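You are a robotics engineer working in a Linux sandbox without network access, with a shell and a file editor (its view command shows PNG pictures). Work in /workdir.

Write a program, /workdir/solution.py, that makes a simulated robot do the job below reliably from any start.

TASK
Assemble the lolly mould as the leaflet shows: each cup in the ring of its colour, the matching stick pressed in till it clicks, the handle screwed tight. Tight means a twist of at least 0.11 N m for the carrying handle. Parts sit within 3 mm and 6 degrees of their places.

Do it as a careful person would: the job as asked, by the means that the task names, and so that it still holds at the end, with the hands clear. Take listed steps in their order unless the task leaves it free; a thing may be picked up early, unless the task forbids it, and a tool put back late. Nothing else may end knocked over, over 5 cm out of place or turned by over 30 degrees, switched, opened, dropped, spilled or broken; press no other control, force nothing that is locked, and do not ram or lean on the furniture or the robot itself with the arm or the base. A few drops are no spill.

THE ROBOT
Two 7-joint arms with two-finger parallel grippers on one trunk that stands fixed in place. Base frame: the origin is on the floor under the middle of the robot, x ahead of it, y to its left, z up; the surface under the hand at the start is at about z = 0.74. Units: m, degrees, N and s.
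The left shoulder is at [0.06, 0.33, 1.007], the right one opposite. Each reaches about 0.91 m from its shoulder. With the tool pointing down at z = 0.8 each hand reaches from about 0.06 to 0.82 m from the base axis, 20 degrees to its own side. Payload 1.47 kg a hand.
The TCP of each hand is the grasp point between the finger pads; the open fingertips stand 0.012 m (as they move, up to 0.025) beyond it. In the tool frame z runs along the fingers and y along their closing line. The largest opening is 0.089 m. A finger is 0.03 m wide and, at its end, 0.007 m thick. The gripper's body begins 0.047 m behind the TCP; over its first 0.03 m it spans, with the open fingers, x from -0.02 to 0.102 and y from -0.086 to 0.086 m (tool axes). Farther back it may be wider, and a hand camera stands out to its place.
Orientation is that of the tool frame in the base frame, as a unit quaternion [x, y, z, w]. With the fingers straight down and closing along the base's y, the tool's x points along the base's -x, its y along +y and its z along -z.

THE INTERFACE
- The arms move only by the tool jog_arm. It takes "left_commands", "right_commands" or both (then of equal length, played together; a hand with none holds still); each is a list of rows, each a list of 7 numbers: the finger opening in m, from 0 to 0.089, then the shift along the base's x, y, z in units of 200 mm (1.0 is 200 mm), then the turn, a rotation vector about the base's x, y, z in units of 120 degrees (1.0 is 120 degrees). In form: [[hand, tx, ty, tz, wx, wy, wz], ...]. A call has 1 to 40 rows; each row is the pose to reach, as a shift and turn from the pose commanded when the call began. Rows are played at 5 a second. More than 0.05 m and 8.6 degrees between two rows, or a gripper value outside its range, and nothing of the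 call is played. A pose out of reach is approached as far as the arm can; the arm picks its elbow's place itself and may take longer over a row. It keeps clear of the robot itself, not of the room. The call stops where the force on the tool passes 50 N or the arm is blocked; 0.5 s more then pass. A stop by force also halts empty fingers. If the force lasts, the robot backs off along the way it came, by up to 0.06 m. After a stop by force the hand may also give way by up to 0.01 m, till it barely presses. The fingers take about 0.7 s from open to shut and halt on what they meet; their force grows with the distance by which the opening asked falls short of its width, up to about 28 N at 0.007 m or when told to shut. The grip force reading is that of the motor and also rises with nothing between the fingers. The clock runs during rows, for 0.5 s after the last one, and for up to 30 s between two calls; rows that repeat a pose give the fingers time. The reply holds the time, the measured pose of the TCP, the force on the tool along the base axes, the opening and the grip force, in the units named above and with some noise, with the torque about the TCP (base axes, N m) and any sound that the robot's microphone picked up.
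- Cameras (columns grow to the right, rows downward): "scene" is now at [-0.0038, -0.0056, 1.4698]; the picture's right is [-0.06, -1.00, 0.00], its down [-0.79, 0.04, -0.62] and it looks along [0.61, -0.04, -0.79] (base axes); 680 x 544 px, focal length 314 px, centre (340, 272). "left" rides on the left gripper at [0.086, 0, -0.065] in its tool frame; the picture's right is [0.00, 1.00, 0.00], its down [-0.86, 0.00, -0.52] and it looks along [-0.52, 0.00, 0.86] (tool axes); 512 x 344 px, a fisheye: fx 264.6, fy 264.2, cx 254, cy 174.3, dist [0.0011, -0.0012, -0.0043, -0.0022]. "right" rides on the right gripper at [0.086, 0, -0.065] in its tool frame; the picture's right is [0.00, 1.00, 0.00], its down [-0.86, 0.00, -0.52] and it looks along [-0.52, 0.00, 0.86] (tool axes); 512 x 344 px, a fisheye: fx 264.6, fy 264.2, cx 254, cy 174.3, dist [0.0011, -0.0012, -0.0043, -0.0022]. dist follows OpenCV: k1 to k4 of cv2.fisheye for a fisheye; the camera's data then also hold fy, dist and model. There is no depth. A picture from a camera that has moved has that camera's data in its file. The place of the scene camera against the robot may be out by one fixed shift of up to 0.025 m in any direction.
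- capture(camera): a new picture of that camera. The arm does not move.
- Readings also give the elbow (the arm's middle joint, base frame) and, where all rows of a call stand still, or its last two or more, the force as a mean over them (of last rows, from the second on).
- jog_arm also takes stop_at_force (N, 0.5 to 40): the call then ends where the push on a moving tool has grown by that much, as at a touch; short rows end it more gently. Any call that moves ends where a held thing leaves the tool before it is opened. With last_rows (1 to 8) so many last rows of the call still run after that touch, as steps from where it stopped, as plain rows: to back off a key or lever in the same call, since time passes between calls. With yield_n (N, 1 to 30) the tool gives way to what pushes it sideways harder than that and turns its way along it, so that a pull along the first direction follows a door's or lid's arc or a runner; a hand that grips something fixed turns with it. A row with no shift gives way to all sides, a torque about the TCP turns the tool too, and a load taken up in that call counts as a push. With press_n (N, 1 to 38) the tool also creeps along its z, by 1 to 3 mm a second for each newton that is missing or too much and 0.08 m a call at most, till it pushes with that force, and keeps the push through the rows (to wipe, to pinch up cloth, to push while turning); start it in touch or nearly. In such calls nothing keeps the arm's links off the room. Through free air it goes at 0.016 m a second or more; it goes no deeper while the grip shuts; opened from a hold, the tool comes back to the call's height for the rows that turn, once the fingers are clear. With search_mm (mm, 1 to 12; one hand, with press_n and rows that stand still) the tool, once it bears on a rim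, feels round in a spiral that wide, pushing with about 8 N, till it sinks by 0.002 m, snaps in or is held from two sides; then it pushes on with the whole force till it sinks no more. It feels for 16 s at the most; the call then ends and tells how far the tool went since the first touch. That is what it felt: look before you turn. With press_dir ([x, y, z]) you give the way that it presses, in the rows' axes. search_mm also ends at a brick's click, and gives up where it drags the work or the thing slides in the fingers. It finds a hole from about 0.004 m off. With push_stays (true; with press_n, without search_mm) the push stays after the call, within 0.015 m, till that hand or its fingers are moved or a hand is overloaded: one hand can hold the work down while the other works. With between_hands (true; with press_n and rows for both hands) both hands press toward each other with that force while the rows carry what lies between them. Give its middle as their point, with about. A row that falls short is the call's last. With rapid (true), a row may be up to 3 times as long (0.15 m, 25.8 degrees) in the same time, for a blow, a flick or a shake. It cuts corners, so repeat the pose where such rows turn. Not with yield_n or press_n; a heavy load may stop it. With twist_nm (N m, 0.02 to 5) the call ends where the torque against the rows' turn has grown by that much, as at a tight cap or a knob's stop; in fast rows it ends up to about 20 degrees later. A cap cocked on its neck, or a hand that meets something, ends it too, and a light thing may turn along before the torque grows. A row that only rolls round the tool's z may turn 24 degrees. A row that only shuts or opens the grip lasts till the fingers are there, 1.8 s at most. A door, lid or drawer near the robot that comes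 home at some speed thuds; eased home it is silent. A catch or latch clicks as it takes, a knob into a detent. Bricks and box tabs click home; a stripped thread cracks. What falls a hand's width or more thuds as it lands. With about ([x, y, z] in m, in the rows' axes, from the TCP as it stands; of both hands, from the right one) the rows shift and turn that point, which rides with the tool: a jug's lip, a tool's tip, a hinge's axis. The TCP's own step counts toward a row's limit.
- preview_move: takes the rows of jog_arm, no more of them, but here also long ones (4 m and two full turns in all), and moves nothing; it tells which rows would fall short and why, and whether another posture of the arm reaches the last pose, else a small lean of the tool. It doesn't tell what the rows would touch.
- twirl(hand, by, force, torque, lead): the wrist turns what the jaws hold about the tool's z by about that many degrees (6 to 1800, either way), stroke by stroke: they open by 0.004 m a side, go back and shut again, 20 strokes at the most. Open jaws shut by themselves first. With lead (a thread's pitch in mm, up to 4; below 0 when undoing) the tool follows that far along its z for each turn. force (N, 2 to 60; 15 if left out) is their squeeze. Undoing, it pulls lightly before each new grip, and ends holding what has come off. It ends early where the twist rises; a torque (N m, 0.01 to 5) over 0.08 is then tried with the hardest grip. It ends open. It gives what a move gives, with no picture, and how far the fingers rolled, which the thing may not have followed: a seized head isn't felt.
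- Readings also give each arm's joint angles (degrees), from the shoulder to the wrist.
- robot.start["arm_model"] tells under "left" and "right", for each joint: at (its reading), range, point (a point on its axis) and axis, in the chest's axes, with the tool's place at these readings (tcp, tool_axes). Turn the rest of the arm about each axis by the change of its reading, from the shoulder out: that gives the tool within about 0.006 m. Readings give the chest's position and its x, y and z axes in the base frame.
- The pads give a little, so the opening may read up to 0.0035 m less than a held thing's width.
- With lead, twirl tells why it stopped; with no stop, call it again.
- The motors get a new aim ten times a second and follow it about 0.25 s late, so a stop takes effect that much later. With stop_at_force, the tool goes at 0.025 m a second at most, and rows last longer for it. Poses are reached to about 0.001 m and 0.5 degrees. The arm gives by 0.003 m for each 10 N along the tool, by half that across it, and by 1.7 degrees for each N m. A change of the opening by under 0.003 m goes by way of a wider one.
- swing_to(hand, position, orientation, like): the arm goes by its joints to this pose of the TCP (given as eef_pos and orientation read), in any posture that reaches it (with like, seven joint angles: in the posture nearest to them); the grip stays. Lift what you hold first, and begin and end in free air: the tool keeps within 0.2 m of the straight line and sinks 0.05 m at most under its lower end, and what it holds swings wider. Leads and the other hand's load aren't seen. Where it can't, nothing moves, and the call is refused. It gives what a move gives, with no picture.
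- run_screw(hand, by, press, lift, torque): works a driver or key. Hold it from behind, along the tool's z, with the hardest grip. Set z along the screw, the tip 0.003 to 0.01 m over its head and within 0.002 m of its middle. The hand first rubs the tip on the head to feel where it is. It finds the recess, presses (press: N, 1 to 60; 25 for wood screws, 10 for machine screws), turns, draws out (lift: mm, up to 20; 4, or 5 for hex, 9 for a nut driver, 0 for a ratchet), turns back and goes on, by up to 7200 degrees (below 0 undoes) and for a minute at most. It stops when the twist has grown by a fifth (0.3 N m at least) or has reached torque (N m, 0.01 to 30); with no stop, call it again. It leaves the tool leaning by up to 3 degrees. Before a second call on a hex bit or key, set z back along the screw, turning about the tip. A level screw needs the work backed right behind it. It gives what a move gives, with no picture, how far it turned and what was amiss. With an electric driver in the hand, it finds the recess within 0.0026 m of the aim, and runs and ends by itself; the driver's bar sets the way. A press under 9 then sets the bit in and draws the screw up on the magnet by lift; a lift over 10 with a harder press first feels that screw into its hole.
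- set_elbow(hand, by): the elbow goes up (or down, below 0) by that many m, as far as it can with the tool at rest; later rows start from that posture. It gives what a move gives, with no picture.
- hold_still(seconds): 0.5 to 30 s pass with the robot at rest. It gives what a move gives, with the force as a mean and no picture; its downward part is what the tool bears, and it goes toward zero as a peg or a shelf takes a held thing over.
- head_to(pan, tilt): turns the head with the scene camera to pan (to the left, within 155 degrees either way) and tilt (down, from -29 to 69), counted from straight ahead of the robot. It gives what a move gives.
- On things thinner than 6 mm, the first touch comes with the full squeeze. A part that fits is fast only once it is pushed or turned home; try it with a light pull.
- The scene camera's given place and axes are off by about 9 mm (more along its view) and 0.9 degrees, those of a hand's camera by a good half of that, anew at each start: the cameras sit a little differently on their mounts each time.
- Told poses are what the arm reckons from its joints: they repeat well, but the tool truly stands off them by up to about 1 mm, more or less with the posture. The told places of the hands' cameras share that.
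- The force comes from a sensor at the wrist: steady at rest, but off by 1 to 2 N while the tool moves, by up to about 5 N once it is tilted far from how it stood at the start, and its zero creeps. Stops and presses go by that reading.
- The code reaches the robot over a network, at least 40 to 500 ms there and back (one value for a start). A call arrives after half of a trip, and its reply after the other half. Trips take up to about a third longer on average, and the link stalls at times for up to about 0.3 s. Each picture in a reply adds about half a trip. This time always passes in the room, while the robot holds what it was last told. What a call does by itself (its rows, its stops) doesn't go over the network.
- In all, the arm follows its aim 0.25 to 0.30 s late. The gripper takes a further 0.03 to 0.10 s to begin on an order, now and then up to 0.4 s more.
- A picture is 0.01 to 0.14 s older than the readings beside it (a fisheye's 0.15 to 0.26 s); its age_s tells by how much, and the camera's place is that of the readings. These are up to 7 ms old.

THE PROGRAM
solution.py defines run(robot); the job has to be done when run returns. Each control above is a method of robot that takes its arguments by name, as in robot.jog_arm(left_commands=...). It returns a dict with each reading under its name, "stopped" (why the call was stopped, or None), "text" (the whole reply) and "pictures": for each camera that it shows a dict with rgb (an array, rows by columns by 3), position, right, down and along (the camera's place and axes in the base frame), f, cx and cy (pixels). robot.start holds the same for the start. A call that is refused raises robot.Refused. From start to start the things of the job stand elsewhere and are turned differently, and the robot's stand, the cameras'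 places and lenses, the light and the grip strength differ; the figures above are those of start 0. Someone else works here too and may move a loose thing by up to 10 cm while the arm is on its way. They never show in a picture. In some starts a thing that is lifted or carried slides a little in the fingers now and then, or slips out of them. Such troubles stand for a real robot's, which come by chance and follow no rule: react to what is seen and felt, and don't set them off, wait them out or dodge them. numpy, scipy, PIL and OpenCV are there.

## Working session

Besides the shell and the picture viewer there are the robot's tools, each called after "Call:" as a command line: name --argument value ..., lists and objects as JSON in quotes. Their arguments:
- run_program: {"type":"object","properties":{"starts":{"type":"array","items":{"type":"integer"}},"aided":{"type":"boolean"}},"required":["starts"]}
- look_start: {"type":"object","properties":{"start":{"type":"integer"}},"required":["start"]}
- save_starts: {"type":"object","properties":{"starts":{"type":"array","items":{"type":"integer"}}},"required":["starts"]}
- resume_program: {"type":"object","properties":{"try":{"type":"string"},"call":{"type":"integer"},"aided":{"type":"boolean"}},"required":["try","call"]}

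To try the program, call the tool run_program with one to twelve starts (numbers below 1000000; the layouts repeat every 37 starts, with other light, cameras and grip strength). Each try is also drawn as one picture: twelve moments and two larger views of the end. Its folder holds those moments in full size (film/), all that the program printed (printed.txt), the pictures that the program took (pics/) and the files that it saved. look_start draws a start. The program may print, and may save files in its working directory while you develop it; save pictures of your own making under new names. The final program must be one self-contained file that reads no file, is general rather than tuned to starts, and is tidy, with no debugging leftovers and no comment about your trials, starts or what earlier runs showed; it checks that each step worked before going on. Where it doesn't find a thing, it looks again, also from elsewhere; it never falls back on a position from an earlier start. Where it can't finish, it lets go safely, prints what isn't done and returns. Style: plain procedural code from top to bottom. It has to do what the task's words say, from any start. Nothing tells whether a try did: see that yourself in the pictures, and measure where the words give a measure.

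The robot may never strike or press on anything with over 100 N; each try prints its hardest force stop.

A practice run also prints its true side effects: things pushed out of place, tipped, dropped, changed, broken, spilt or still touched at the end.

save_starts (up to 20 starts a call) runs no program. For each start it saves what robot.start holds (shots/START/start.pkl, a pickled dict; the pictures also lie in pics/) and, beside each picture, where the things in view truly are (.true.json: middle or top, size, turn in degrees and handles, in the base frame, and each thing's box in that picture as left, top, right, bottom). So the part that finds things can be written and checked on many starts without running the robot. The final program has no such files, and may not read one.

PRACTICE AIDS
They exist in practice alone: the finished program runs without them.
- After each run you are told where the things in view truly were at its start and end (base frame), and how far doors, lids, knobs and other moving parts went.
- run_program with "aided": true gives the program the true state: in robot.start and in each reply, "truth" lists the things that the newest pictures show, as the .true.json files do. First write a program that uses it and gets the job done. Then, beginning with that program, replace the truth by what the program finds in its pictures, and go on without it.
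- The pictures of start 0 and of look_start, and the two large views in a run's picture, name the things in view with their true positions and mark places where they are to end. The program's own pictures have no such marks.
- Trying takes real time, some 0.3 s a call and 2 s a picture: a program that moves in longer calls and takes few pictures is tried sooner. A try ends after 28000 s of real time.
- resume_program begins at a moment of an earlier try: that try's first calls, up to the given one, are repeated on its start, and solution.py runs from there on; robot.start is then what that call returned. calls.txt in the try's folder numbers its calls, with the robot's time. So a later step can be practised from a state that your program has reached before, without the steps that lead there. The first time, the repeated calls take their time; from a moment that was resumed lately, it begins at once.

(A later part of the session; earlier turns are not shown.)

```bash
cd /workdir && cat src/b_vision.py && cat src/e_plan.py
```

```text
# ---------------------------------------------------------------- pictures

def colour_cast(rgb):
    """The camera's tint, taken from the whitest things in its picture."""
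    pixels = rgb.reshape(-1, 3).astype(np.float32)
    weakest = pixels.min(axis=1)
    unclipped = pixels.max(axis=1) < 254
    chosen = unclipped & (weakest >= np.percentile(weakest[unclipped], 90))
    white = np.median(pixels[chosen], axis=0)
    return white / white.max()


def look_maps(rgb):
    """For each look, how much each pixel of a white-balanced picture has it, from 0 to 1."""
    hue, saturation, value = cv2.split(cv2.cvtColor(cv2.GaussianBlur(rgb, (0, 0), 0.6),
                                                    cv2.COLOR_RGB2HSV))
    maps = {}
    for colour, (middle, width, least) in PAINT.items():
        maps[colour] = (ramp(abs(wrap(hue - middle)), width + 3, width - 3)
                        * ramp(saturation, least - 0.1, least + 0.1)
                        * ramp(saturation * value, 0.05, 0.11))
    maps["black"] = ramp(value, 0.56, 0.40) * ramp(saturation * value, 0.13, 0.07)
    maps["white"] = ramp(saturation, 0.22, 0.12) * ramp(value, 0.4, 0.55)
    maps["wood"] = ramp(saturation, 0.12, 0.22) * ramp(abs(hue - 32), 16, 10)
    return maps


def make_view(picture, camera, fingers):
    """A picture with its look maps.

    `camera` holds that camera's tint and mounting error, `fingers` the points of the hand's fingers.
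    """
    rgb = picture["rgb"].astype(np.float32) / camera["cast"]
    rgb = (rgb / np.percentile(rgb.max(axis=2), 85)).astype(np.float32)
    told = np.column_stack([picture["right"], picture["down"], picture["along"]])
    return masked({"rgb": rgb, "maps": look_maps(rgb), "camera": camera, "fingers": fingers,
                   "told": (np.array(picture["position"], float), told),
                   "focal": np.array([picture["f"], picture["fy"]]),
                   "centre": np.array([picture["cx"], picture["cy"]]),
                   "dist": np.array(picture["dist"], float)})


def eye(view):
    """The camera's pose, corrected for its mounting error."""
    error = view["camera"]["error"]
    return compose(view["told"], (error[:3], spin(error[3:])))


def project(view, points):
    """Pixels of points in a fisheye picture, and which of them are in open view."""
    origin, axes = eye(view)
    local = (points - origin) @ axes
    side = np.hypot(local[..., 0], local[..., 1]) + 1e-9
    off_axis = np.arctan2(side, local[..., 2])
    square = np.minimum(off_axis, 1.3) ** 2
    k1, k2, k3, k4 = view["dist"]
    bent = off_axis * (1 + square * (k1 + square * (k2 + square * (k3 + square * k4))))
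    pixels = view["centre"] + view["focal"] * local[..., :2] * (bent / side)[..., None]
    rows, columns = view["open"].shape
    seen = view["open"][np.clip(pixels[..., 1], 0, rows - 1).astype(int),
                        np.clip(pixels[..., 0], 0, columns - 1).astype(int)]
    return pixels, (seen > 0) & (off_axis < 1.04)


def masked(view, lumps=()):
    """The view without its border, the fingers and these lumps of points."""
    view = {**view, "open": np.pad(np.ones(np.subtract(view["rgb"].shape[:2], 8), np.uint8), 4)}
    for points in (*view["fingers"], *lumps):
        hull = cv2.convexHull(project(view, points)[0].round().astype(np.int32))
        cv2.fillConvexPoly(view["open"], hull, 0)
        cv2.polylines(view["open"], [hull], True, 0, 5)
    return view


def bulk(name, pose):
    """A part as lumps of points."""
    circle = np.array([heading(turn) for turn in range(0, 360, 20)])
    return [pose[0] + np.vstack([(radius + 0.001) * circle + height * UP for radius, height in profile]) @ pose[1].T
            for *_, profile in bare_pieces(name)]


def sample(image, pixels):
    """Interpolated values of an image at a two-dimensional array of pixels."""
    return cv2.remap(image, pixels.astype(np.float32), None, cv2.INTER_LINEAR,
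                     borderMode=cv2.BORDER_REPLICATE)


# ---------------------------------------------------------------- fitting shapes to edges

def outline(profile, viewpoint, spacing):
    """Points on the silhouette of a turned shape and their outward normals, in its own frame."""
    corners = np.array(profile, float)
    sides = np.roll(corners, -1, axis=0) - corners
    facing = np.column_stack([sides[:, 1], -sides[:, 0]]) / np.hypot(*sides.T)[:, None]
    points, normals = [], []
    for i, (radius, height) in enumerate(corners):
        before, after = facing[i - 1], facing[i]
        if radius > 0 and before[0] * after[1] > before[1] * after[0]:
            turn = np.linspace(0, 2 * np.pi, int(2 * np.pi * radius / spacing) + 6, endpoint=False)
            outward = np.column_stack([np.cos(turn), np.sin(turn), 0 * turn])
            rim = radius * outward + height * UP
            first, second = (n[0] * outward + n[1] * UP for n in (before, after))
            seen = [((viewpoint - rim) * n).sum(axis=1)[:, None] for n in (first, second)]
            on_edge = (seen[0] * seen[1] < 0)[:, 0]
            points.append(rim[on_edge])
            normals.append((abs(seen[1]) * first + abs(seen[0]) * second)[on_edge])
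        if abs(after[0]) < 0.1 or radius + corners[(i + 1) % len(corners), 0] == 0:
            continue
        cosine = ((radius + sides[i, 0] / sides[i, 1] * (viewpoint[2] - height))
                  / (np.hypot(*viewpoint[:2]) + 1e-9))
        if abs(cosine) < 1:
            count = int(np.hypot(*sides[i]) / spacing) + 1
            line = corners[i] + sides[i] * ((np.arange(count) + 0.5) / count)[:, None]
            for sign in (-1, 1):
                outward = heading(bearing(viewpoint) + sign * np.degrees(np.arccos(cosine)))
                points.append(line[:, :1] * outward + line[:, 1:] * UP)
                normals.append(np.tile(after[0] * outward + after[1] * UP, (count, 1)))
    normals = np.vstack(normals)
    return np.vstack(points), normals / np.linalg.norm(normals, axis=1)[:, None]


def edge_offsets(view, look, pixels, directions, reach):
    """How many pixels out the nearest edge of that look lies, and how clear it is (0 to 1)."""
    steps = np.arange(-reach - 3, reach + 3.01, 0.5)
    lines = pixels[:, None] + directions[:, None] * steps[:, None]
    slope = -ndimage.gaussian_filter1d(sample(view["rgb"], lines), 1.2, axis=1, order=1)
    change = np.linalg.norm(slope, axis=2)
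    middle = slice(6, -6)
    if look == "steel":
        wood, white = (sample(view["maps"][backdrop], lines) for backdrop in ("wood", "white"))
        beyond = np.maximum(wood[:, 10:-2] - wood[:, 2:-10], np.minimum(white[:, 9:-3], white[:, 12:]))
        clear = ramp(change[:, middle], 0.006, 0.03) * beyond.clip(0.3)
    elif look == "mouth":  # the inside of a cup is darker than its rim
        light = np.log(sample(view["rgb"], lines).sum(axis=2) + 0.05)
        clear = ramp(light[:, 9:-3] - light[:, 3:-9], 0.05, 0.4)
    else:
        have = sample(view["maps"][look], lines)
        clear = np.maximum(have[:, 2:-10], have[:, 4:-8]) - np.minimum(have[:, 8:-4], have[:, 10:-2])
    peak = (change[:, middle] >= change[:, 5:-7]) & (change[:, middle] > change[:, 7:-5])
    merit = peak * clear * np.sqrt(change[:, middle]) / (1 + (steps[middle] / reach) ** 2)
    best = merit.argmax(axis=1)
    row = np.arange(len(best))
    low, top, high = (change[row, best + 6 + k] for k in (-1, 0, 1))
    offsets = steps[best + 6] + 0.25 * (high - low) / np.maximum(2 * top - low - high, 1e-6)
    found = merit[row, best] > 0
    return np.where(found, offsets, 0), found * ramp(clear[row, best], 0.15, 0.6)


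def board_outline(viewpoint):
    """Points on the silhouette of the board and their outward normals, in its own frame."""
    points, normals = [], []
    for corner, following in zip(BOARD, BOARD[1:] + BOARD[:1]):
        line = np.linspace((*corner, 0), (*following, 0), 60)[2:-2]
        outward = np.cross(unit(line[1] - line[0]), UP)
        points.append(line + (TABLE_Z - BOARD_Z) * UP * ((viewpoint - line[0]) @ outward > 0))
        normals.append(np.tile(outward, (len(line), 1)))
    return np.vstack(points), np.vstack(normals)


def mouth(viewpoint, spacing):
    """The near half of a cup's inner rim and its outward normals, in the cup's frame."""
    outward = np.array([heading(turn) for turn in np.arange(0, 360, np.degrees(spacing / MOUTH_RADIUS))])
    rim = MOUTH_RADIUS * outward + CUP_HEIGHT * UP
    near = ((viewpoint - rim) * outward).sum(axis=1) > 0
    return rim[near], outward[near]


def silhouettes(shape, pose, view):
    """The edges of each piece of a thing in a picture, without those that another piece overlaps.

    Each entry holds the look, points, normals, pixels and the pixels' shift per metre along the normals.
    """
    origin, axes = pose
    viewpoint = axes.T @ (eye(view)[0] - origin)
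    spacing = 2.5 * np.linalg.norm(viewpoint - 0.05 * UP) / view["focal"][0]
    found, covers = [], {}
    for piece, (look, offset, profile) in enumerate(shape):
        edges = {look: board_outline(viewpoint) if profile is BOARD else outline(profile, viewpoint - offset, spacing)}
        if profile is CUP and unit(viewpoint - offset - CUP_HEIGHT * UP)[2] > 0.3:
            edges["mouth"] = mouth(viewpoint - offset, spacing)
        for edge, (points, normals) in edges.items():
            points, normals = origin + (points + offset) @ axes.T, normals @ axes.T
            pixels, seen = project(view, points)
            if profile is CUP and axes[2, 2] > 0.9:
                seen &= points[:, 2] > BOARD_Z + 0.022  # the foot of a standing cup mirrors the ground
            if edge == look and profile[0][0] == 0 and len(shape) > 1:
                covers[piece] = ConvexHull(pixels, qhull_options="QJ").equations
            shift = (project(view, points + 1e-4 * normals)[0] - pixels) / 1e-4
            found.append((piece, seen, edge, points, normals, pixels, shift))
    for piece, seen, _, _, _, pixels, _ in found:
        for sides in (covers[other] for other in covers if other != piece):
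            seen &= (pixels @ sides[:, :2].T + sides[:, 2]).max(axis=1) > 1.5
    return [(edge, *(column[seen] for column in columns)) for _, seen, edge, *columns in found if seen.any()]


def match(shape, pose, view, reach):
    """A thing's outline against one picture: points, normals, pixels per metre, offsets, clarity."""
    found = [(np.zeros((0, 3)), np.zeros((0, 3)), np.zeros(0), np.zeros(0), np.zeros(0))]
    for look, points, normals, pixels, shift in silhouettes(shape, pose, view):
        scale = np.linalg.norm(shift, axis=1)
        found.append((points, normals, scale,
                      *edge_offsets(view, look, pixels, shift / scale[:, None], reach)))
    return [np.concatenate(column) for column in zip(*found)]


def support(shape, pose, views, slack=1):
    """The share of a thing's outline that the pictures bear out, to about `slack` pixels."""
    matches = [match(shape, pose, view, 2 * slack) for view in views]
    good = sum((clear * ramp(abs(offsets) / slack, 1.6, 0.8)).sum() for *_, offsets, clear in matches)
    return good / (10 + sum(len(found[0]) for found in matches))


def fill(shape, pose, views):
    """The share of a part's inside that shows its look."""
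    shown = [np.zeros(1)]
    for view in views:
        for look, _, _, pixels, _ in silhouettes(shape, pose, view):
            if look in view["maps"]:
                inward = pixels + np.array([0.2, 0.5, 0.8])[:, None, None] * (pixels.mean(axis=0) - pixels)
                shown.append(sample(view["maps"][look], inward).ravel())
    return np.concatenate(shown).mean()


def likeness(shape, pose, views):
    return support(shape, pose, views) * ramp(fill(shape, pose, views), 0.3, 0.75)


def fit(shape, pose, views, play, frame=np.eye(3), reaches=(8, 6, 4, 3, 2, 2), calibrate=False):
    """Move a thing's pose until its outline lies on the pictures' edges.

    `play` tells how far the given pose may be out: along the axes `frame` (m) and about them
    (degrees). With `calibrate` the cameras' mounting errors are fitted as well.
    """
    cameras = list({id(v["camera"]): v["camera"] for v in views}.values()) if calibrate else []
    mounting = [0.004] * 3 + [0.008] * 3
    stiffness = np.r_[play[:3], np.radians(play[3:]), 0.03, mounting * len(cameras)] ** -2.0
    pivot = along(pose, 0.04)
    first = relative((pivot, np.eye(3)), pose)
    state = np.concatenate([np.zeros(7)] + [camera["error"] for camera in cameras])
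    for reach in reaches:
        rows, offsets, clear = [], [], []
        for view in views:
            points, normals, scale, offset, clarity = match(shape, pose, view, reach)
            row = np.zeros((len(points), len(state)))
            row[:, :3] = normals @ frame
            row[:, 3:6] = np.cross(points - pivot - frame @ state[:3], normals) @ frame
            origin, axes = eye(view)
            for k, camera in enumerate(cameras):
                if view["camera"] is camera:
                    row[:, 7 + 6 * k:10 + 6 * k] = -normals @ axes
                    row[:, 10 + 6 * k:13 + 6 * k] = -np.cross(points - origin, normals) @ axes
            row *= scale[:, None]
            row[:, 6] = 1  # blur makes all edges seem a little farther out or in
            rows.append(row)
            offsets.append(offset - state[6])
            clear.append(clarity * 40 / (40 + len(points)))  # errors along one outline go together
        rows, offsets, clear = np.vstack(rows), np.concatenate(offsets), np.concatenate(clear)
        step = np.zeros(len(state))
        for tolerance in np.geomspace(reach, max(0.6, reach / 5), 4):
            weights = clear / (1 + ((offsets - rows @ step) / tolerance) ** 2) ** 2
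            weighted = rows.T * weights
            step = np.linalg.solve(weighted @ rows + np.diag(stiffness),
                                   weighted @ offsets - stiffness * state)
        state += step
        pose = compose((pivot + frame @ state[:3], spin(frame @ state[3:6])), first)
        for k, camera in enumerate(cameras):
            camera["error"] = state[7 + 6 * k:13 + 6 * k].copy()
    return pose


# ---------------------------------------------------------------- planning
# Obstacles are upright columns (x, y, radius, top), as the hand always comes straight down.
# A plan holds a part's name, the hand, the stance of the grasp, the height on the part that is
# gripped, the part's pose in the hand, the goal and the stance there.

def home_pose(name, stand):
    """Where a part is put: a cup into its ring, a stick into its cup, the handle onto its stud."""
    offset = np.zeros(3) if name == "handle" else ring_offset(name.split()[0])
    return compose(stand, (offset + HOME[kind_of(name)] * UP, np.eye(3)))


def columns(name, pose):
    if name == "stand":
        (x, y, z), rings = pose[0], [pose[0] + pose[1] @ ring_offset(colour) for colour in COLOURS]
        return ([(x, y, STAND_RADIUS, z + CUP_SEAT), (x, y, 0.04, z + RING_TOP), (x, y, 0.012, z + HUB_TOP)]
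                + [(*ring[:2], 0.0234, ring[2] + RING_TOP) for ring in rings])
    slant = np.hypot(*pose[1][:2, 2])
    return [(*along(pose, height)[:2], radius, along(pose, height)[2] + radius * slant)
            for height, radius in DISCS[kind_of(name)]]


def block_columns(board, sticks):
    """The drying block, as far as the sticks that stand in it tell of it."""
    places = [relative(board, pose)[0] for pose in sticks if is_upright(pose) and abs(pose[0][2] - BLOCK_Z) < 0.005]
    if not places:
        return []
    low, high = np.add([np.min(places, axis=0), np.max(places, axis=0)], BLOCK_MARGINS)
    points = box_points((*low[:2] + 0.01, 0), (*high[:2] - 0.01, 0), 0.016).reshape(-1, 3)
    return [(*(board[0] + board[1] @ point)[:2], 0.0125, BLOCK_Z) for point in points]


def leaflet_columns(board):
    """The leaflet, which leans behind the board."""
    return [(*(board[0] + board[1] @ (0.225 + behind, aside, 0))[:2], 0.02, TABLE_Z + 0.04 + 2 * behind)
            for behind in np.arange(0, 0.11, 0.025) for aside in np.arange(0.04, 0.46, 0.025)]


def obstacles(job, without):
    """All columns but those of the named things. They shrink with each time that no way was found."""
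    found = job["block"] + leaflet_columns(job["board"]) + [
        column for name, pose in job["things"].items() if name not in without for column in columns(name, pose)]
    return np.array(found) - job["impasses"] * np.array([0, 0, 0.003, 0.001])


@functools.cache
def hand_points(gap):
    return np.vstack([box_points(*box, 0.008).reshape(-1, 3) for box in finger_boxes(gap)]
                     + [box_points(*box, 0.018).reshape(-1, 3) for box in BODY_BOXES])


def clearance(stance, gap, blockers):
    """The least distance between the hand and the columns; height counts fourfold."""
    origin, axes = tool_pose(stance)
    points = origin + hand_points(round(gap, 3)) @ axes.T
    headroom = points[hand_points(round(gap, 3))[:, 2] < -0.04, 2].min() - BOARD_Z
    near = blockers[np.hypot(*(blockers[:, :2] - origin[:2]).T) - blockers[:, 2] < 0.16]
    points = points[points[:, 2] < near[:, 3].max(initial=0) + 0.01]
    aside = np.hypot(points[:, :1] - near[:, 0], points[:, 1:2] - near[:, 1]) - near[:, 2]
    return np.maximum(aside, 4 * (points[:, 2:] - near[:, 3])).min(initial=headroom)


def stance_cost(hand, stance, gap, blockers, top=TRAVEL_Z):
    cost = strain(hand, stance, top) + abs(stance[4]) / 100 + (stance[4] / 55) ** 2
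    if cost < np.inf:
        room = clearance(stance, gap, blockers)
        cost += 4 * ramp(room, 0.016, 0.002) ** 2 if room > 0.002 else np.inf
    return cost


def tip_drop(gap, lean):
    """How far the lowest corner of a finger lies under the TCP."""
    return tip_reach(gap) * np.cos(np.radians(lean)) + 0.015 * abs(np.sin(np.radians(lean)))


def lowest_tcp(job, stance, gap):
    """The least height of the TCP at which the fingers, open or shut, stay off the table and the board."""
    aside, tip = gap / 2 + ROOM_TO_GRASP, tip_reach(gap)
    origin, axes = tool_pose(stance)
    points = box_points((-0.015, -aside, tip - 0.015), (0.015, aside, tip), 0.008).reshape(-1, 3) @ axes.T
    return (ground(job["board"], origin + points) + 0.002 - points[:, 2]).max()


def swings(hand, point):
    return outward(hand, point) + np.arange(-WIDEST_TURN, WIDEST_TURN + 1, 15)


def stands_on_end(pose):
    return abs(pose[1][2, 2]) > 0.99


def grasp_stance(job, name, pose, hold, swing, lean):
    """The stance that has the TCP at `hold` on a thing, with the fingers off whatever it rests on."""
    stance, width = np.r_[along(pose, hold), swing, lean], width_at(name, hold)
    stance[2] = max(stance[2], lowest_tcp(job, stance, width))
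    if not stands_on_end(pose) and lowest(name, pose) > BOARD_Z + 0.005:
        stance[2] = max(stance[2], lowest(name, pose) + 0.003 + tip_drop(width, lean))
    return stance


def grasp_opening(name, pose, hold, stance):
    """The opening at which the fingers pass a thing, which may lie askew between them."""
    sine = abs(tool_pose(stance)[1][:, 1] @ pose[1][:, 2])
    return min(WIDE_OPEN, (width_at(name, hold) + 0.03 * sine) / np.sqrt(1 - sine ** 2) + ROOM_TO_GRASP)


def pinched(tool, pose, hold):
    """A thing's pose in the hand once the closing fingers have centred it and turned it square."""
    within = relative(tool, pose)
    axes = axes_along(within[1][:, 2] * (1, 0, 1))
    return along(within, hold) * (1, 0, 1) - hold * axes[:, 2], axes


def hold_cost(name, hold, held):
    """The cost of a grip by how much of the part's axis lies between the pads, and nothing wider."""
    heights, width = hold + np.arange(-0.05, 0.05, 0.001), width_at(name, hold)
    radii = np.max([np.interp(heights, *np.transpose(profile[1:-1])[::-1], left=0, right=0)
                    for *_, profile in pieces(name)], axis=0)
    x, _, z = (held[0] + heights[:, None] * held[1][:, 2]).T
    between = (abs(x) < 0.014) & (z < tip_reach(width) - 0.001)
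    covered = 0.001 * np.sum(between & (abs(2 * radii - width) < 0.005))
    if covered < 0.006 or (2 * radii[between] > width + 0.005).any():
        return np.inf
    return 3 * ramp(covered, 0.014, 0.006)


def grasp_choices(job, name, pose, hand):
    """Ways to grasp a thing, each as (extra cost, hold, swing, lean); askew only after an impasse."""
    if stands_on_end(pose):
        sign = np.sign(pose[1][2, 2])
        tips = TIPS[kind_of(name)] if sign > 0 else 0.022
        return [(0, tips + sign * tip_drop(width_at(name, tips + sign * 0.02), lean), swing, sign * lean)
                for swing in swings(hand, pose[0]) for lean in (0, 12, 24, 36, 48)]
    out, askews = outward(hand, pose[0]), (0, -25, 25, -45, 45) if job["impasses"] else (0,)
    return [(rank + abs(askew) / 2, hold, out + wrap(bearing(pose[1][:, 2]) + flip + askew - out), lean)
            for rank, hold in enumerate(HOLDS[kind_of(name)]) for flip in (0, 180)
            for askew in askews for lean in range(-45, 56, 5)]


def grasps(job, name, pose):
    """Plans, as yet without a goal, for each grasp of a thing that has room and is within reach."""
    if job["load"]:
        return [{**job["load"], "cost": 0, "grasp": hand_stance(job, job["load"]["hand"])}]
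    blockers, found = obstacles(job, [name]), []
    top = TRAVEL_Z if abs(pose[1][2, 2]) > 0.5 else HOVER_Z
    for hand in HANDS:
        for cost, hold, swing, lean in grasp_choices(job, name, pose, hand):
            grasp = grasp_stance(job, name, pose, hold, swing, lean)
            held = pinched(tool_pose(grasp), pose, hold)
            cost += hold_cost(name, hold, held)
            cost += stance_cost(hand, grasp, grasp_opening(name, pose, hold, grasp), blockers, top)
            if cost < np.inf:
                found.append({"cost": cost, "name": name, "hand": hand, "grasp": grasp, "hold": hold,
                              "held": held, "misfits": 0})
    return found


def upright_lean(plan):
    """The lean of the hand at which the held part is upright."""
    axis = plan["held"][1][:, 2]
    return np.degrees(np.arctan2(axis[0], -axis[2]))


def place_stance(job, plan, goal, swing):
    """The stance at which the held part is at a goal: (point, tilt toward the camera's side)."""
    point, tilt = goal
    lean = wrap(upright_lean(plan) - tilt)
    carried = compose(tool_pose((0, 0, 0, swing, lean)), plan["held"])
    if tilt == 0:
        return np.r_[point - carried[0], swing, lean]
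    stance = np.r_[(point - along(carried, 0.04))[:2], point[2] - lowest(plan["name"], carried), swing, lean]
    return at_height(stance, max(stance[2], lowest_tcp(job, stance, grip_width(plan))))


def grip_width(plan):
    return width_at(plan["name"], plan["hold"])


def place_cost(job, plan, stance, blockers):
    if stance[2] < lowest_tcp(job, stance, grip_width(plan)) - 0.002:
        return np.inf
    return stance_cost(plan["hand"], stance, grip_width(plan) + ROOM_TO_LET_GO, blockers)


def places(job, plan, goal, blockers):
    """The few cheapest ways to set the held part down at a goal."""
    found = []
    for swing in swings(plan["hand"], goal[0]):
        stance = place_stance(job, plan, goal, swing)
        cost = place_cost(job, plan, stance, blockers)
        if goal[1] != 0:  # a lying part is easiest to stand up with its top toward the robot
            top = compose(tool_pose(stance), plan["held"])[1][:, 2]
            cost += 6 * ramp(abs(wrap(bearing(top) - 180)), 30, 120)
        if cost < np.inf:
            found.append((cost, stance, goal))
    return sorted(found, key=lambda entry: entry[0])[:3]


def plans(job, name, pose, goals):
    """Ways to bring a part from a pose to one of the goals."""
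    blockers, best, found = obstacles(job, [name]), {}, []
    for plan in grasps(job, name, pose):
        key = (plan["hand"], plan["hold"], round(upright_lean(plan) / 2))
        if key not in best:
            best[key] = [way for goal in goals for way in places(job, plan, goal, blockers)]
        found += [{**plan, "cost": plan["cost"] + cost + abs(place[3] - plan["grasp"][3]) / 400,
                   "place": place, "goal": goal} for cost, place, goal in best[key]]
    return found


def free_spots(job, name, radius):
    """A few level spots with room round them, within easy reach and well apart."""
    points = box_points((0.34, -0.3, 0), (0.64, 0.3, 0), 0.02).reshape(-1, 3)
    blockers = obstacles(job, [name])
    room = (np.hypot(points[:, :1] - blockers[:, 0], points[:, 1:2] - blockers[:, 1]) - blockers[:, 2]).min(axis=1)
    level = np.array([abs(inset(job["board"], point)) > radius + 0.012
                      and inset(job["board"], point) > -0.14 for point in points])
    merit = np.minimum(room, 0.12) - 0.15 * np.hypot(points[:, 0] - 0.48, points[:, 1])
    spots = []
    for k in np.argsort(-merit):
        if level[k] and room[k] > radius + 0.025 and all(np.hypot(*(points[k] - s)[:2]) > 0.09 for s in spots):
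            spots.append(points[k] + ground(job["board"], points[k]) * UP)
    return spots[:5]


def plans_home(job, name, pose):
    goal = (home_pose(name, job["things"]["stand"])[0], 0)
    return [{**plan, "cost": plan["cost"] + 3.5 * plan["misfits"], "home": True}
            for plan in plans(job, name, pose, [goal])]


def plans_standing(job, name, pose):
    """Ways to stand a part up at a spot from which it can be taken home."""
    spots = [] if kind_of(name) == "stick" else free_spots(job, name, 0.015)
    goals = [(spot, 0) for spot in spots if plans_home({**job, "load": None}, name, (spot, np.eye(3)))]
    return [{**plan, "cost": plan["cost"] + 5, "home": False} for plan in plans(job, name, pose, goals)]


def plans_lying(job, name, pose):
    """Ways to lay a part down so that it can then be taken home or stood up."""
    goals = [(spot, sign * LYING_TILT[kind_of(name)]) for spot in free_spots(job, name, 0.05) for sign in (-1, 1)]
    afterwards, handy, found = {**job, "load": None, "impasses": 0}, {}, []
    for plan in sorted(plans(job, name, pose, goals), key=lambda plan: plan["cost"]):
        laid = compose(tool_pose(plan["place"]), plan["held"])
        key = (*plan["goal"][0], round(bearing(laid[1][:, 2]) / 10))
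        if key not in handy and len(handy) < 20 and sum(handy.values()) < 3:
            onward = plans_home(afterwards, name, laid) or plans_standing(afterwards, name, laid)
            handy[key] = any(way["cost"] < 10 for way in onward)
        if handy.get(key):
            found.append({**plan, "cost": plan["cost"] + 14, "home": False})
    return found


def first_workable(job, found):
    """The cheapest of these plans that the arm can follow, as it is or from an easy posture, or None."""
    refused = []
    for plan in sorted(found, key=lambda plan: plan["cost"] + job["setbacks"][plan["name"]]):
        hand, stances = plan["hand"], [plan["grasp"], plan["place"]]
        course = np.r_[100 * HANDS.index(hand), plan["grasp"][3:], plan["place"][3:], 500 * plan["grasp"][:2]]
        if len(refused) < 25 and all(abs(course - other).max() > 12 for other in refused):
            take_turn(job, hand)
            if not job["load"] and not can_visit(job, hand, stances):
                park(job, hand)
            if can_visit(job, hand, stances):
                return plan
            refused.append(course)
    return None


def choose_plan(job, names):
    """A plan for one of these parts: straight home if that is easy, else by way of a better place."""
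    found = []
    for planner, dearest in ((plans_home, 6), (plans_standing, 14), (plans_lying, np.inf)):
        found += [plan for name in names for plan in planner(job, name, job["things"][name])]
        plan = first_workable(job, [plan for plan in found if plan["cost"] < dearest])
        if plan:
            return plan
    return None


def screwing_strain(hand, stand_point):
    """The arm's strain as it comes down upright over the handle on a stand at this point."""
    over = np.r_[stand_point[:2], stand_point[2] + 0.23, outward(hand, stand_point), 0]
    return arm_strain(hand, over)


def stand_spot(job):
    """The nearest spot to which the stand can be moved so that it stands firm and within reach."""
    start = np.r_[job["things"]["stand"][0][:2], BOARD_Z]
    blockers = obstacles(job, ["stand", *job["done"]])

    def room(point):
        return (np.hypot(*(blockers[:, :2] - point[:2]).T) - blockers[:, 2]).min() - STAND_RADIUS

    for shift in sorted(box_points((-0.16, -0.16, 0), (0.16, 0.16, 0), 0.01).reshape(-1, 3), key=np.linalg.norm):
        spot, spare = start + shift, 0.012 if shift.any() else 0
        firm = not -STAND_RADIUS - spare < inset(job["board"], spot) < 0.045 + 2 * spare
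        near = any(screwing_strain(hand, spot + spare * heading(outward(hand, spot))) < np.inf for hand in HANDS)
        if firm and near and all(room(start + share * shift) >= min(room(start), 0.008)
                                 for share in (0.25, 0.5, 0.75, 1)):
            return np.r_[spot[:2], ground(job["board"], spot)]
    return None
```

```bash
cd /workdir && cat src/d_motion.py && cat overlay.py && cat dev.py && cat g7.py && cat sv.py && ls runs | tr '\n' ' '
```

```text
# ---------------------------------------------------------------- moving the hands
# A stance is (x, y, z, swing, lean): the TCP, the bearing of the hand's camera side, and how far
# the fingers point that way instead of straight down. The closing line is always level.

def tool_pose(stance):
    out, lean = heading(stance[3]), np.radians(stance[4])
    x = np.cos(lean) * out + np.sin(lean) * UP
    z = np.sin(lean) * out - np.cos(lean) * UP
    return np.array(stance[:3], float), np.array([x, heading(stance[3] - 90), z]).T


def hand_pose(job, hand):
    readings = job["readings"]
    return (np.array(readings[hand + "_eef_pos"], float),
            Rotation.from_quat(readings[hand + "_orientation"]).as_matrix())


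def outward(hand, point):
    """Bearing of a point from that hand's shoulder; the last joint is mid-range at this swing."""
    return bearing(point[:3] - SHOULDER[hand])


def hand_stance(job, hand):
    point, axes = hand_pose(job, hand)
    joints = job["readings"][hand + "_joint angles"]
    roll = joints[6] + joints[4] * np.cos(np.radians(joints[5]))
    near = outward(hand, point) + roll * np.sign(SHOULDER[hand][1])
    swing = near + wrap(bearing(axes[:, 1]) + 90 - near)
    return np.r_[point, swing, np.degrees(np.arctan2(axes[2, 0], -axes[2, 2]))]


def at_height(stance, z):
    return np.r_[stance[:2], z, stance[3:]]


def raised(stance, by):
    return at_height(stance, stance[2] + by)


def arm_strain(hand, stance):
    """How awkward a stance is for the arm: 0 if easy, infinite if out of reach.

    The arm must be neither stretched nor folded up, and its wrist must stay bent the usual way,
    since it locks where the tool comes into line with the forearm.
    """
    point, axes = tool_pose(stance)
    tool = axes[:, 2]
    wrist = point - WRIST_BACK * tool - SHOULDER[hand]
    ahead = heading(bearing(wrist))
    wrist = wrist - WRIST_ASIDE * unit(ahead - (ahead @ tool) * tool)
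    stretch = np.linalg.norm(wrist)
    turn = abs(stance[3] - outward(hand, point))
    if (stretch > LONGEST_STRETCH or np.hypot(*wrist[:2]) < NEAREST_WRIST
            or turn > WIDEST_TURN + 5 or abs(stance[4]) > STEEPEST_LEAN):
        return np.inf
    at_wrist = np.arccos((FOREARM ** 2 + stretch ** 2 - UPPER_ARM ** 2) / (2 * FOREARM * stretch))
    slope = np.arcsin(wrist[2] / stretch) - at_wrist - np.radians(FOREARM_DIP)
    ahead, left = heading(bearing(wrist)), heading(bearing(wrist) + 90)
    bend = angle_between(tool, np.cos(slope) * ahead + np.sin(slope) * UP)
    twist = abs(bearing([tool @ (np.sin(slope) * ahead - np.cos(slope) * UP), tool @ left]))
    if bend < 10 or twist > 135:
        return np.inf
    return (ramp(stretch, LONGEST_STRETCH - 0.03, LONGEST_STRETCH) + 2 * ramp(bend, 30, 10)
            + 2 * ramp(twist, 70, 135) + (turn / WIDEST_TURN) ** 4)


def strain(hand, stance, top=TRAVEL_Z):
    """The arm's strain at a stance and on the way straight down to it from the height `top`."""
    return max(arm_strain(hand, stance), arm_strain(hand, at_height(stance, top)))


def drawn_in(hand, stance):
    """The stance, moved toward the middle of the arm's range till it is within easy reach."""
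    middle = SHOULDER[hand][:2] + 0.45 * heading(outward(hand, stance))[:2]
    choices = [np.r_[stance[:2] + share * (middle - stance[:2]), stance[2:]] for share in np.linspace(0, 1, 21)]
    return next((choice for choice in choices if arm_strain(hand, choice) < 2), choices[-1])


def vantage(hand, point, turn, lean, z):
    """A stance at height z from which the hand's camera sees the point."""
    swing = outward(hand, point) + turn
    back = (z + 0.08 - point[2]) * np.tan(np.radians(lean - 36)) + 0.086 * np.cos(np.radians(lean))
    return drawn_in(hand, np.r_[(point - back * heading(swing))[:2], z, swing, lean])


def call(job, control, **arguments):
    """Use one of the robot's controls, keep its readings and see that the load is still held."""
    reply = control(**arguments)
    job["readings"].update(reply)
    load = job["load"]
    if load and reply[load["hand"] + "_finger_gap"] < 0.4 * grip_width(load):
        job["load"] = None
        raise Setback(f"the {load['name']} slipped out of the fingers")
    return reply


def rows_to(job, hand, stances):
    point, axes = hand_pose(job, hand)
    return [[job["opening"][hand], *(goal[0] - point) / 0.2,
             *Rotation.from_matrix(goal[1] @ axes.T).as_rotvec(degrees=True) / 120]
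            for goal in map(tool_pose, stances)]


def path(start, stops, step, turn=7.8):
    """Stances, one for each row, along straight lines from `start` through the stops."""
    stances = []
    for stop in stops:
        change = stop - start
        count = int(max(np.linalg.norm(change[:3]) / step, np.hypot(*change[3:]) / turn) + 0.999)
        stances += [start + change * (k + 1) / count for k in range(count)]
        start = stop
    return stances


def move(job, routes, step=0.04, rest=0, **limits):
    """Take hands through their stops. Returns the last reply, with the texts of all calls."""
    paths = {hand: path(hand_stance(job, hand), stops, step) or stops[-1:] for hand, stops in routes.items()}
    length = max(map(len, paths.values())) + rest
    paths = {hand: way + way[-1:] * (length - len(way)) for hand, way in paths.items()}
    text = ""
    for rows in np.array_split(range(length), 1 + length // 22):
        commands = {hand + "_commands": rows_to(job, hand, [way[k] for k in rows])
                    for hand, way in paths.items()}
        reply = call(job, job["robot"].jog_arm, **commands, **limits)
        text += reply["text"]
        if reply["stopped"] or any(misses(job, hand, way[rows[-1]]) for hand, way in paths.items()):
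            break
    return {**reply, "text": text}


def misses(job, hand, stance):
    point, axes = relative(tool_pose(stance), hand_pose(job, hand))
    return np.linalg.norm(point) > 0.012 or Rotation.from_matrix(axes).magnitude() > np.radians(4)


def go(job, hand, stops, rest=3):
    """Move through free air and come to rest, as pictures lag behind the readings."""
    reply = move(job, {hand: stops}, rest=rest)
    if reply["stopped"] or misses(job, hand, stops[-1]):
        raise Setback(f"the {hand} hand didn't get there: {reply['stopped'] or 'out of reach'}")


def feel_down(job, hand, stance, step=0.005, force=5):
    """Go to a stance unless something is in the way. Returns the height left, and the reply."""
    reply = move(job, {hand: [stance]}, step=step, rest=1, stop_at_force=force)
    return hand_pose(job, hand)[0][2] - stance[2], reply


def set_fingers(job, hand, opening):
    """Open or shut the fingers where they are, and return the gap that they reach."""
    job["opening"][hand] = opening
    reply = call(job, job["robot"].jog_arm, **{hand + "_commands": [[opening] + [0] * 6] * 2})
    return reply[hand + "_finger_gap"]


def way_up(hand, stance):
    """The stops from a stance up to the travelling height; a stretched arm draws back as it rises."""
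    top = at_height(stance, max(stance[2], TRAVEL_Z))
    if arm_strain(hand, top) < np.inf or arm_strain(hand, drawn_in(hand, top)) == np.inf:
        return [top]
    return [at_height(stance, max(stance[2], HOVER_Z)), drawn_in(hand, top)]


def over_the_top(hand, start, stance):
    """The stops that lead from one stance to another by way of the travelling height."""
    return way_up(hand, start) + way_up(hand, stance)[::-1] + [stance]


def other_hand(hand):
    return HANDS[1 - HANDS.index(hand)]


def own_side(hand, stance):
    """A stance of the left hand, or its mirror image for the right hand."""
    side = np.sign(SHOULDER[hand][1])
    return np.array(stance) * (1, side, 1, side, 1)


def park(job, hand):
    """Take a hand to its own side, and bring the arm back into an easy posture there."""
    stance = own_side(hand, PARKED)
    if misses(job, hand, stance):
        move(job, {hand: over_the_top(hand, hand_stance(job, hand), stance)})
    if job["readings"][hand + "_joint angles"][1] > 20:  # an elbow that far round only rises on a stretched arm
        move(job, {hand: [own_side(hand, STRETCHED)]})
        call(job, job["robot"].set_elbow, hand=hand, by=0.3)
        move(job, {hand: [stance]})
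    drift = abs(np.subtract(job["readings"][hand + "_joint angles"], EASY_POSTURE))
    if misses(job, hand, stance) or drift[1:].max() > 30:
        call(job, job["robot"].swing_to, hand=hand, position=list(stance[:3]), like=EASY_POSTURE,
             orientation=list(Rotation.from_matrix(tool_pose(stance)[1]).as_quat()))


def take_turn(job, hand):
    """Clear the way for one hand, and unwind its arm if the elbow has drifted or the wrist flipped."""
    park(job, other_hand(hand))
    joints = job["readings"][hand + "_joint angles"]
    if max(abs(joints[1]), abs(joints[2])) > (100 if job["load"] else 60) or abs(joints[4]) > 140 or joints[5] < 0:
        park(job, hand)


def travel(job, hand, stance):
    go(job, hand, over_the_top(hand, hand_stance(job, hand), stance))


def can_visit(job, hand, stances):
    """Whether the arm, from its present posture, can go down to each of the stances in turn."""
    start = hand_stance(job, hand)
    stops = [stop for pair in zip([start, *stances], stances) for stop in over_the_top(hand, *pair)]
    rows = rows_to(job, hand, path(start, stops, step=0.4, turn=40))
    reply = job["robot"].preview_move(**{hand + "_commands": rows})
    return "every row is in reach" in reply




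# ======== DEV OVERLAY (not part of the final program)
import pickle, time as _time, traceback as _tb
_L=open('log.txt','w'); _EV=[]; _T={}; _N=[0]; _J=[None]
np.set_printoptions(precision=4,suppress=True,linewidth=250)
def _log(*a): print(*a,file=_L,flush=True)
_TN={'stand':'lolly stand','handle':'carrying handle',**{f'{c} {k}':f'{c} lolly {k}' for c in COLOURS for k in('stick','cup')}}
_MID={'stand':.0385,'cup':.04,'stick':0,'handle':.054}
def _truth(r):
    t=r.get('truth')
    if t:
        for a in (t['things'] if isinstance(t,dict) else t): _T[a['name']]={**a,'n':_N[0]}
def _err(name,pose):
    t=_T.get(_TN[name]); c=along(pose,_MID[kind_of(name)]); s=f"{c} tilt {angle_between(pose[1][:,2],UP):.1f}"
    if t: s+=f" ERR{'' if t['n']==_N[0] else '(old)'} {((c-t['centre'])*1000).round(1)} ttilt {t['tilt']}"
    return s
class _R:
    def __init__(s,r): s.r=r; s.start=r.start; s.Refused=r.Refused; _truth(r.start); s.k=0
    def __getattr__(s,name):
        def f(**kw):
            s.k+=1
            try: r=getattr(s.r,name)(**kw)
            except s.Refused as e: _log(f'  #{s.k} {name} REFUSED',e); raise
            if name=='capture':
                _N[0]+=1; _truth(r); j=_J[0]
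                _EV.append(dict(n=_N[0],k=s.k,hand=kw['camera'],tool=hand_pose(j,kw['camera']),gap=j['readings'][kw['camera']+'_finger_gap'],things=dict(j['things']),load=j['load'] and dict(j['load']),done=set(j['done']),cams={h:{k:v.copy() for k,v in c.items()} for h,c in j['cameras'].items()},T=dict(_T),board=j['board']))
                pickle.dump(_EV,open('events.pkl','wb')); _log(f'  #{s.k} pic {_N[0]} {kw["camera"]}'); return r
            std=('left joints','right joints','clock','left_','right_','chest','head','the commanded')
            extra=' | '.join(l for l in r['text'].split('\n') if not l.startswith(std))[:400]
            if name=='preview_move': _log(f'  #{s.k} preview',list(kw),extra); return r
            hs=[h for h in HANDS if h+'_commands' in kw or kw.get('hand')==h]
            o={k:v for k,v in kw.items() if not k.endswith('_commands') and k not in('position','orientation','like','hand')}
            for h in hs: _log(f"  #{s.k} t{r['clock']:.0f} {name[:5]} {h[0]} n{len(kw.get(h+'_commands',[]))} {o or ''} p{r[h+'_eef_pos']} F{r[h+'_wrist_force']} T{r[h+'_wrist_torque'][2]} g{r[h+'_finger_gap']} e{r[h+'_elbow'][2]:.2f} j{[round(a) for a in r[h+'_joint angles']]}",extra)
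            return r
        return f
def _wrap(name,after=None,before=None):
    g=globals()[name]
    def f(*a,**k):
        if before: before(*a,**k)
        r=g(*a,**k)
        if after: after(r,*a,**k)
        return r
    globals()[name]=f
_last={}
def _keep(n):
    def f(r,*a,**k): _last.setdefault(n,[]).append(r); del _last[n][:-40]
    return f
_wrap('likeness',_keep('like')); _wrap('support',_keep('sup'))
def _sv(r,job):
    _log('SURVEY cams',{h:(c['error']*1000).round(1) for h,c in job['cameras'].items()},'board',job['board'][0],round(bearing(job['board'][1][:,0]),1),_T.get('white backdrop board',{}).get('centre'),_T.get('white backdrop board',{}).get('yaw'))
    for n,p in job['things'].items(): _log('   ',n,_err(n,p))
_wrap('survey',_sv)
_wrap('survey_stand',lambda r,job,v:_log('STAND sup',round(_last['sup'][-1],2)))
_wrap('find_part',lambda r,n,*a:_log('   find',n,round(r[1],2),r[0] and r[0][0]))
_wrap('track_part',lambda r,job,n,v:_log('TRACK',n,round(_last['like'][-1],2),_err(n,r)))
_wrap('track_stand',lambda r,job,v:_log('TSTAND',round(_last['sup'][-1],2),_err('stand',r),'yaw',round(bearing(r[1][:,0]),1),_T.get('lolly stand',{}).get('yaw')))
def _tl(r,job,v):
    l=job['load']; t=hand_pose(job,l['hand']); a=l['held']
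    _log('LOAD',len(v),l['name'],'like',round(_last['sup'][-26],2),round(max(_last['sup'][-25:]),2),'prior',_err(l['name'],compose(t,a)),*(['| SHIFT',((r[0]-a[0])*1000).round(1),_err(l['name'],compose(t,r))] if r else []))
_wrap('shifted_load',_tl)
_wrap('first_workable',lambda p,job,f:_log('PLAN',len(f),p and {k:(round(v,2) if k=='cost' else v) for k,v in p.items() if k not in('held',)}))
_wrap('aim',lambda r,job,v:_log('AIM',r))
_wrap('fill',_keep('fill')); _wrap('fit',_keep('fit'))
def _st(r,job,n,v):
    if 'stick' in n: p=_last['fit'][-1]; _log('SEATED',n,r,round(_last['like'][-1],2),((p[0]-job['things'][n][0])*1000).round(1),_err(n,p))
    elif n.replace('cup','stick') not in job['done']: _log('SEATED',n,r,round(_last['fill'][-1],2))
_wrap('is_seated',_st)
def _w0(job): _J[0]=job; _log('WORK',''.join(sorted(n[0].upper() if 'stick' in n else n[0] for n in job['done'])),f'cpu {_time.process_time():.0f}')
_wrap('work',None,_w0)
def _si(s,*a): Exception.__init__(s,*a); _log('SETBACK',*a,'last like',_last.get('like',[0])[-1],'sup',_last.get('sup',[0])[-1])
Setback.__init__=_si
_run=run
def run(robot):
    import os; _log('CWD',os.getcwd())
    try: _run(_R(robot))
    except Exception: _log(_tb.format_exc()); raise
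import numpy as np, json, cv2, pickle, glob
from PIL import Image
np.set_printoptions(precision=4,suppress=True,linewidth=200)
def load(f):
    f=f.replace('.png','')
    d=json.load(open(f+'.json')); d={k:(np.array(v) if isinstance(v,list) else v) for k,v in d.items()}
    d['rgb']=np.array(Image.open(f+'.png').convert('RGB')); return d
def truth(i):
    T={}
    for c in ('scene','left','right'):
        for t in json.load(open(f'shots/{i}/pics/000_{c}.true.json'))['things']: T[t['name']]=t
    return T
def src(*names):
    g={}
    exec('\n'.join(open(f).read() for f in sorted(glob.glob('/workdir/src/*.py')) if not names or f.split('/')[-1][0] in names),g)
    return g
COL=("red", "orange", "yellow", "green", "blue", "purple")
TN={'stand':'lolly stand','handle':'carrying handle',**{f'{c} {k}':f'{c} lolly {k}' for c in COL for k in('stick','cup')}}
MID={'stand':.0385,'cup':.04,'stick':0,'handle':.054}
def events(d):
    E=pickle.load(open(d+'/events.pkl','rb')); fs=[f for f in sorted(glob.glob(d+'/pics/*.png')) if not f.split('/')[-1].startswith('000')]
    for e,f in zip(E,fs): e['file']=f; assert e['hand'] in f,(e['hand'],f)
    for e in E: e['cams']=e['cams'] if len(e['cams'])==2 and np.any(e['cams']['left']['error']) else E[min(15,len(E)-1)]['cams']
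    return E
def view_of(g,e):
    o,A=e['tool']; fing=[o+g['box_points'](*b,.005).reshape(-1,3)@A.T for b in g['finger_boxes'](e['gap'])]
    return g['make_view'](load(e['file']),e['cams'][e['hand']],fing)
def draw(g,view,things,scale=3,reach=2,box=None,mask=True):
    im=cv2.resize(np.clip(view['rgb']*220,0,255).astype(np.uint8),None,fx=scale,fy=scale,interpolation=cv2.INTER_CUBIC)
    if mask:
        cs,_=cv2.findContours(cv2.resize(view['open'],None,fx=scale,fy=scale,interpolation=0),cv2.RETR_LIST,cv2.CHAIN_APPROX_SIMPLE); cv2.drawContours(im,cs,-1,(0,160,0),1)
    for n,pose in things:
        m=g['match'](g['pieces'](n) if isinstance(n,str) else n,pose,view,reach)
        if not len(m[0]): continue
        uv=g['project'](view,m[0])[0]
        for (u,v),o,c in zip(uv,m[3],m[4]):
            cv2.circle(im,(int((u+.5)*scale*8),int((v+.5)*scale*8)),8,(0,255,255) if c>.3 and abs(o)<1 else (255,0,255),-1,cv2.LINE_AA,3)
    if box: im=im[box[1]*scale:box[3]*scale,box[0]*scale:box[2]*scale]
    return im
def tile(ims,cols,out):
    h=max(i.shape[0] for i in ims); w=max(i.shape[1] for i in ims)
    W=np.zeros((h*((len(ims)+cols-1)//cols),w*min(cols,len(ims)),3),np.uint8)
    for k,i in enumerate(ims): W[k//cols*h:k//cols*h+i.shape[0],k%cols*w:k%cols*w+i.shape[1]]=i
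    Image.fromarray(W).save(out)
# offline re-run of every recorded survey's part search with the present source
import os; os.environ['OMP_NUM_THREADS']='1'; os.environ['OPENBLAS_NUM_THREADS']='1'
from dev import *
import sys,multiprocessing as mp
cv2.setNumThreads(0)
G=src(); globals().update(G)
def surveys(d):
    E=events(d); n=0; a=None; out=[]
    for l in open(d+'/log.txt'):
        if ' pic ' in l: n=int(l.split(' pic ')[1].split()[0])
        if l.startswith('WORK'): a=n
        if l.startswith('SURVEY') and n<len(E): out.append((a,n))
    return E,out
def one(d):
    E,S=surveys(d); o=''
    for a,b in S:
        nx=E[b]; V=[view_of(G,{**e,'cams':nx['cams']}) for e in E[a:b]]; T=E[b-1]['T']; ld=E[b-1]['load']
        job={'things':{'stand':nx['things']['stand']},'done':set(E[b-1]['done']),'board':nx['board'],'load':ld}
        set_stand(job,job['things']['stand'])
        fl=[round(float(fill(pieces(c),job['things'][c],nearest_views(V,along(job['things'][c],.06)))),2) if c in job['done'] else -round(float(fill(pieces(c),home_pose(c,job['things']['stand']),nearest_views(V,along(home_pose(c,job['things']['stand']),.06)))),2) for c,s in zip(CUPS,STICKS) if s not in job['done']]
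        o+=f'{d[-7:]} {a}-{b} fill {fl}'
        loose=[n for n in (*STICKS,*CUPS,'handle') if n not in job['done'] and not(ld and ld['name']==n)]
        al={}; f0=G['find_part']
        def f(n,*a): r=f0(n,*a); al[n]=r[1]; return r
        G['find_part']=f
        miss=survey_parts(job,loose,V,WORK_SPACE)
        if miss: miss=survey_parts(job,miss,V,WHOLE_TABLE)
        G['find_part']=f0
        o+=f' min like {min(al.values(),default=1):.2f} miss {miss}'
        for n in loose:
            if n in job['things']:
                p=job['things'][n]; t=T[TN[n]]; e=(along(p,MID[kind_of(n)])-t['centre'])*1000; tl=angle_between(p[1][:,2],UP)
                if np.linalg.norm(e)>3.6 or abs(tl-t['tilt'])>3 or t['tilt']>10: o+=f"\n     {n} {al[n]:.2f} err {e.round(1)} tilt {tl:.0f}/{t['tilt']}"
        o+='\n'
    return o
if __name__=='__main__':
    with mp.Pool(2) as P:
        for o in P.imap(one,sys.argv[1:]): print(o,end='',flush=True)
# survey errors of all loose parts
import sys,re,collections
n=collections.Counter(); bad=collections.Counter(); L=collections.defaultdict(list)
for d in sys.argv[1:]:
    like={}; seen=set(); k=0
    for l in open(d+'/log.txt'):
        m=re.match(r'\s+find (.*?) (\d\.\d+) ',l)
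        if m: like.setdefault(m[1],[]).append(float(m[2]))
        if l.startswith('SURVEY'): k+=1
        m=re.match(r'    (\w+(?: \w+)?) \[(.*?)\] tilt (\S+) ERR(\(old\))? \[(.*?)\] ttilt (\S+)',l)
        if m and m[1] in like:
            e=[float(x) for x in m[5].split()]; lk=like.pop(m[1]); kind=m[1].split()[-1]; n[kind]+=1; L[kind].append(lk[-1])
            if max(map(abs,e))>3.5 or abs(float(m[3])-float(m[6]))>4 or len(lk)>1:
                bad[kind]+=1; key=(m[1],round(e[0]/5),len(lk))
                if key not in seen: print(d[5:],'sv',k,m[1],lk,'at',m[2],'tilt',m[3],m[6],'err',e)
                seen.add(key)
print(n,bad)
import numpy as np
for k,v in L.items(): print(k,np.percentile(v,[0,2,10,50]))
003_start17 004_start0 005_start0 006_start0 007_start0 007_start17 008_start0 009_start1 009_start11 009_start12 009_start13 009_start17 009_start18 009_start2 009_start21 009_start23 009_start4 009_start7 009_start8 010_start0 010_start12 010_start2 010_start9 011_start0 011_start1 011_start12 011_start13 011_start14 011_start17 011_start18 011_start19 011_start2 011_start23 011_start7 011_start8 012_start10 012_start11 012_start15 012_start16 012_start18 012_start20 012_start21 012_start23 012_start3 012_start4 012_start5 012_start6 013_start0 014_start10 014_start11 014_start15 014_start16 014_start18 014_start20 014_start21 014_start22 014_start24 014_start3 014_start4 014_start5 015_start18 
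```

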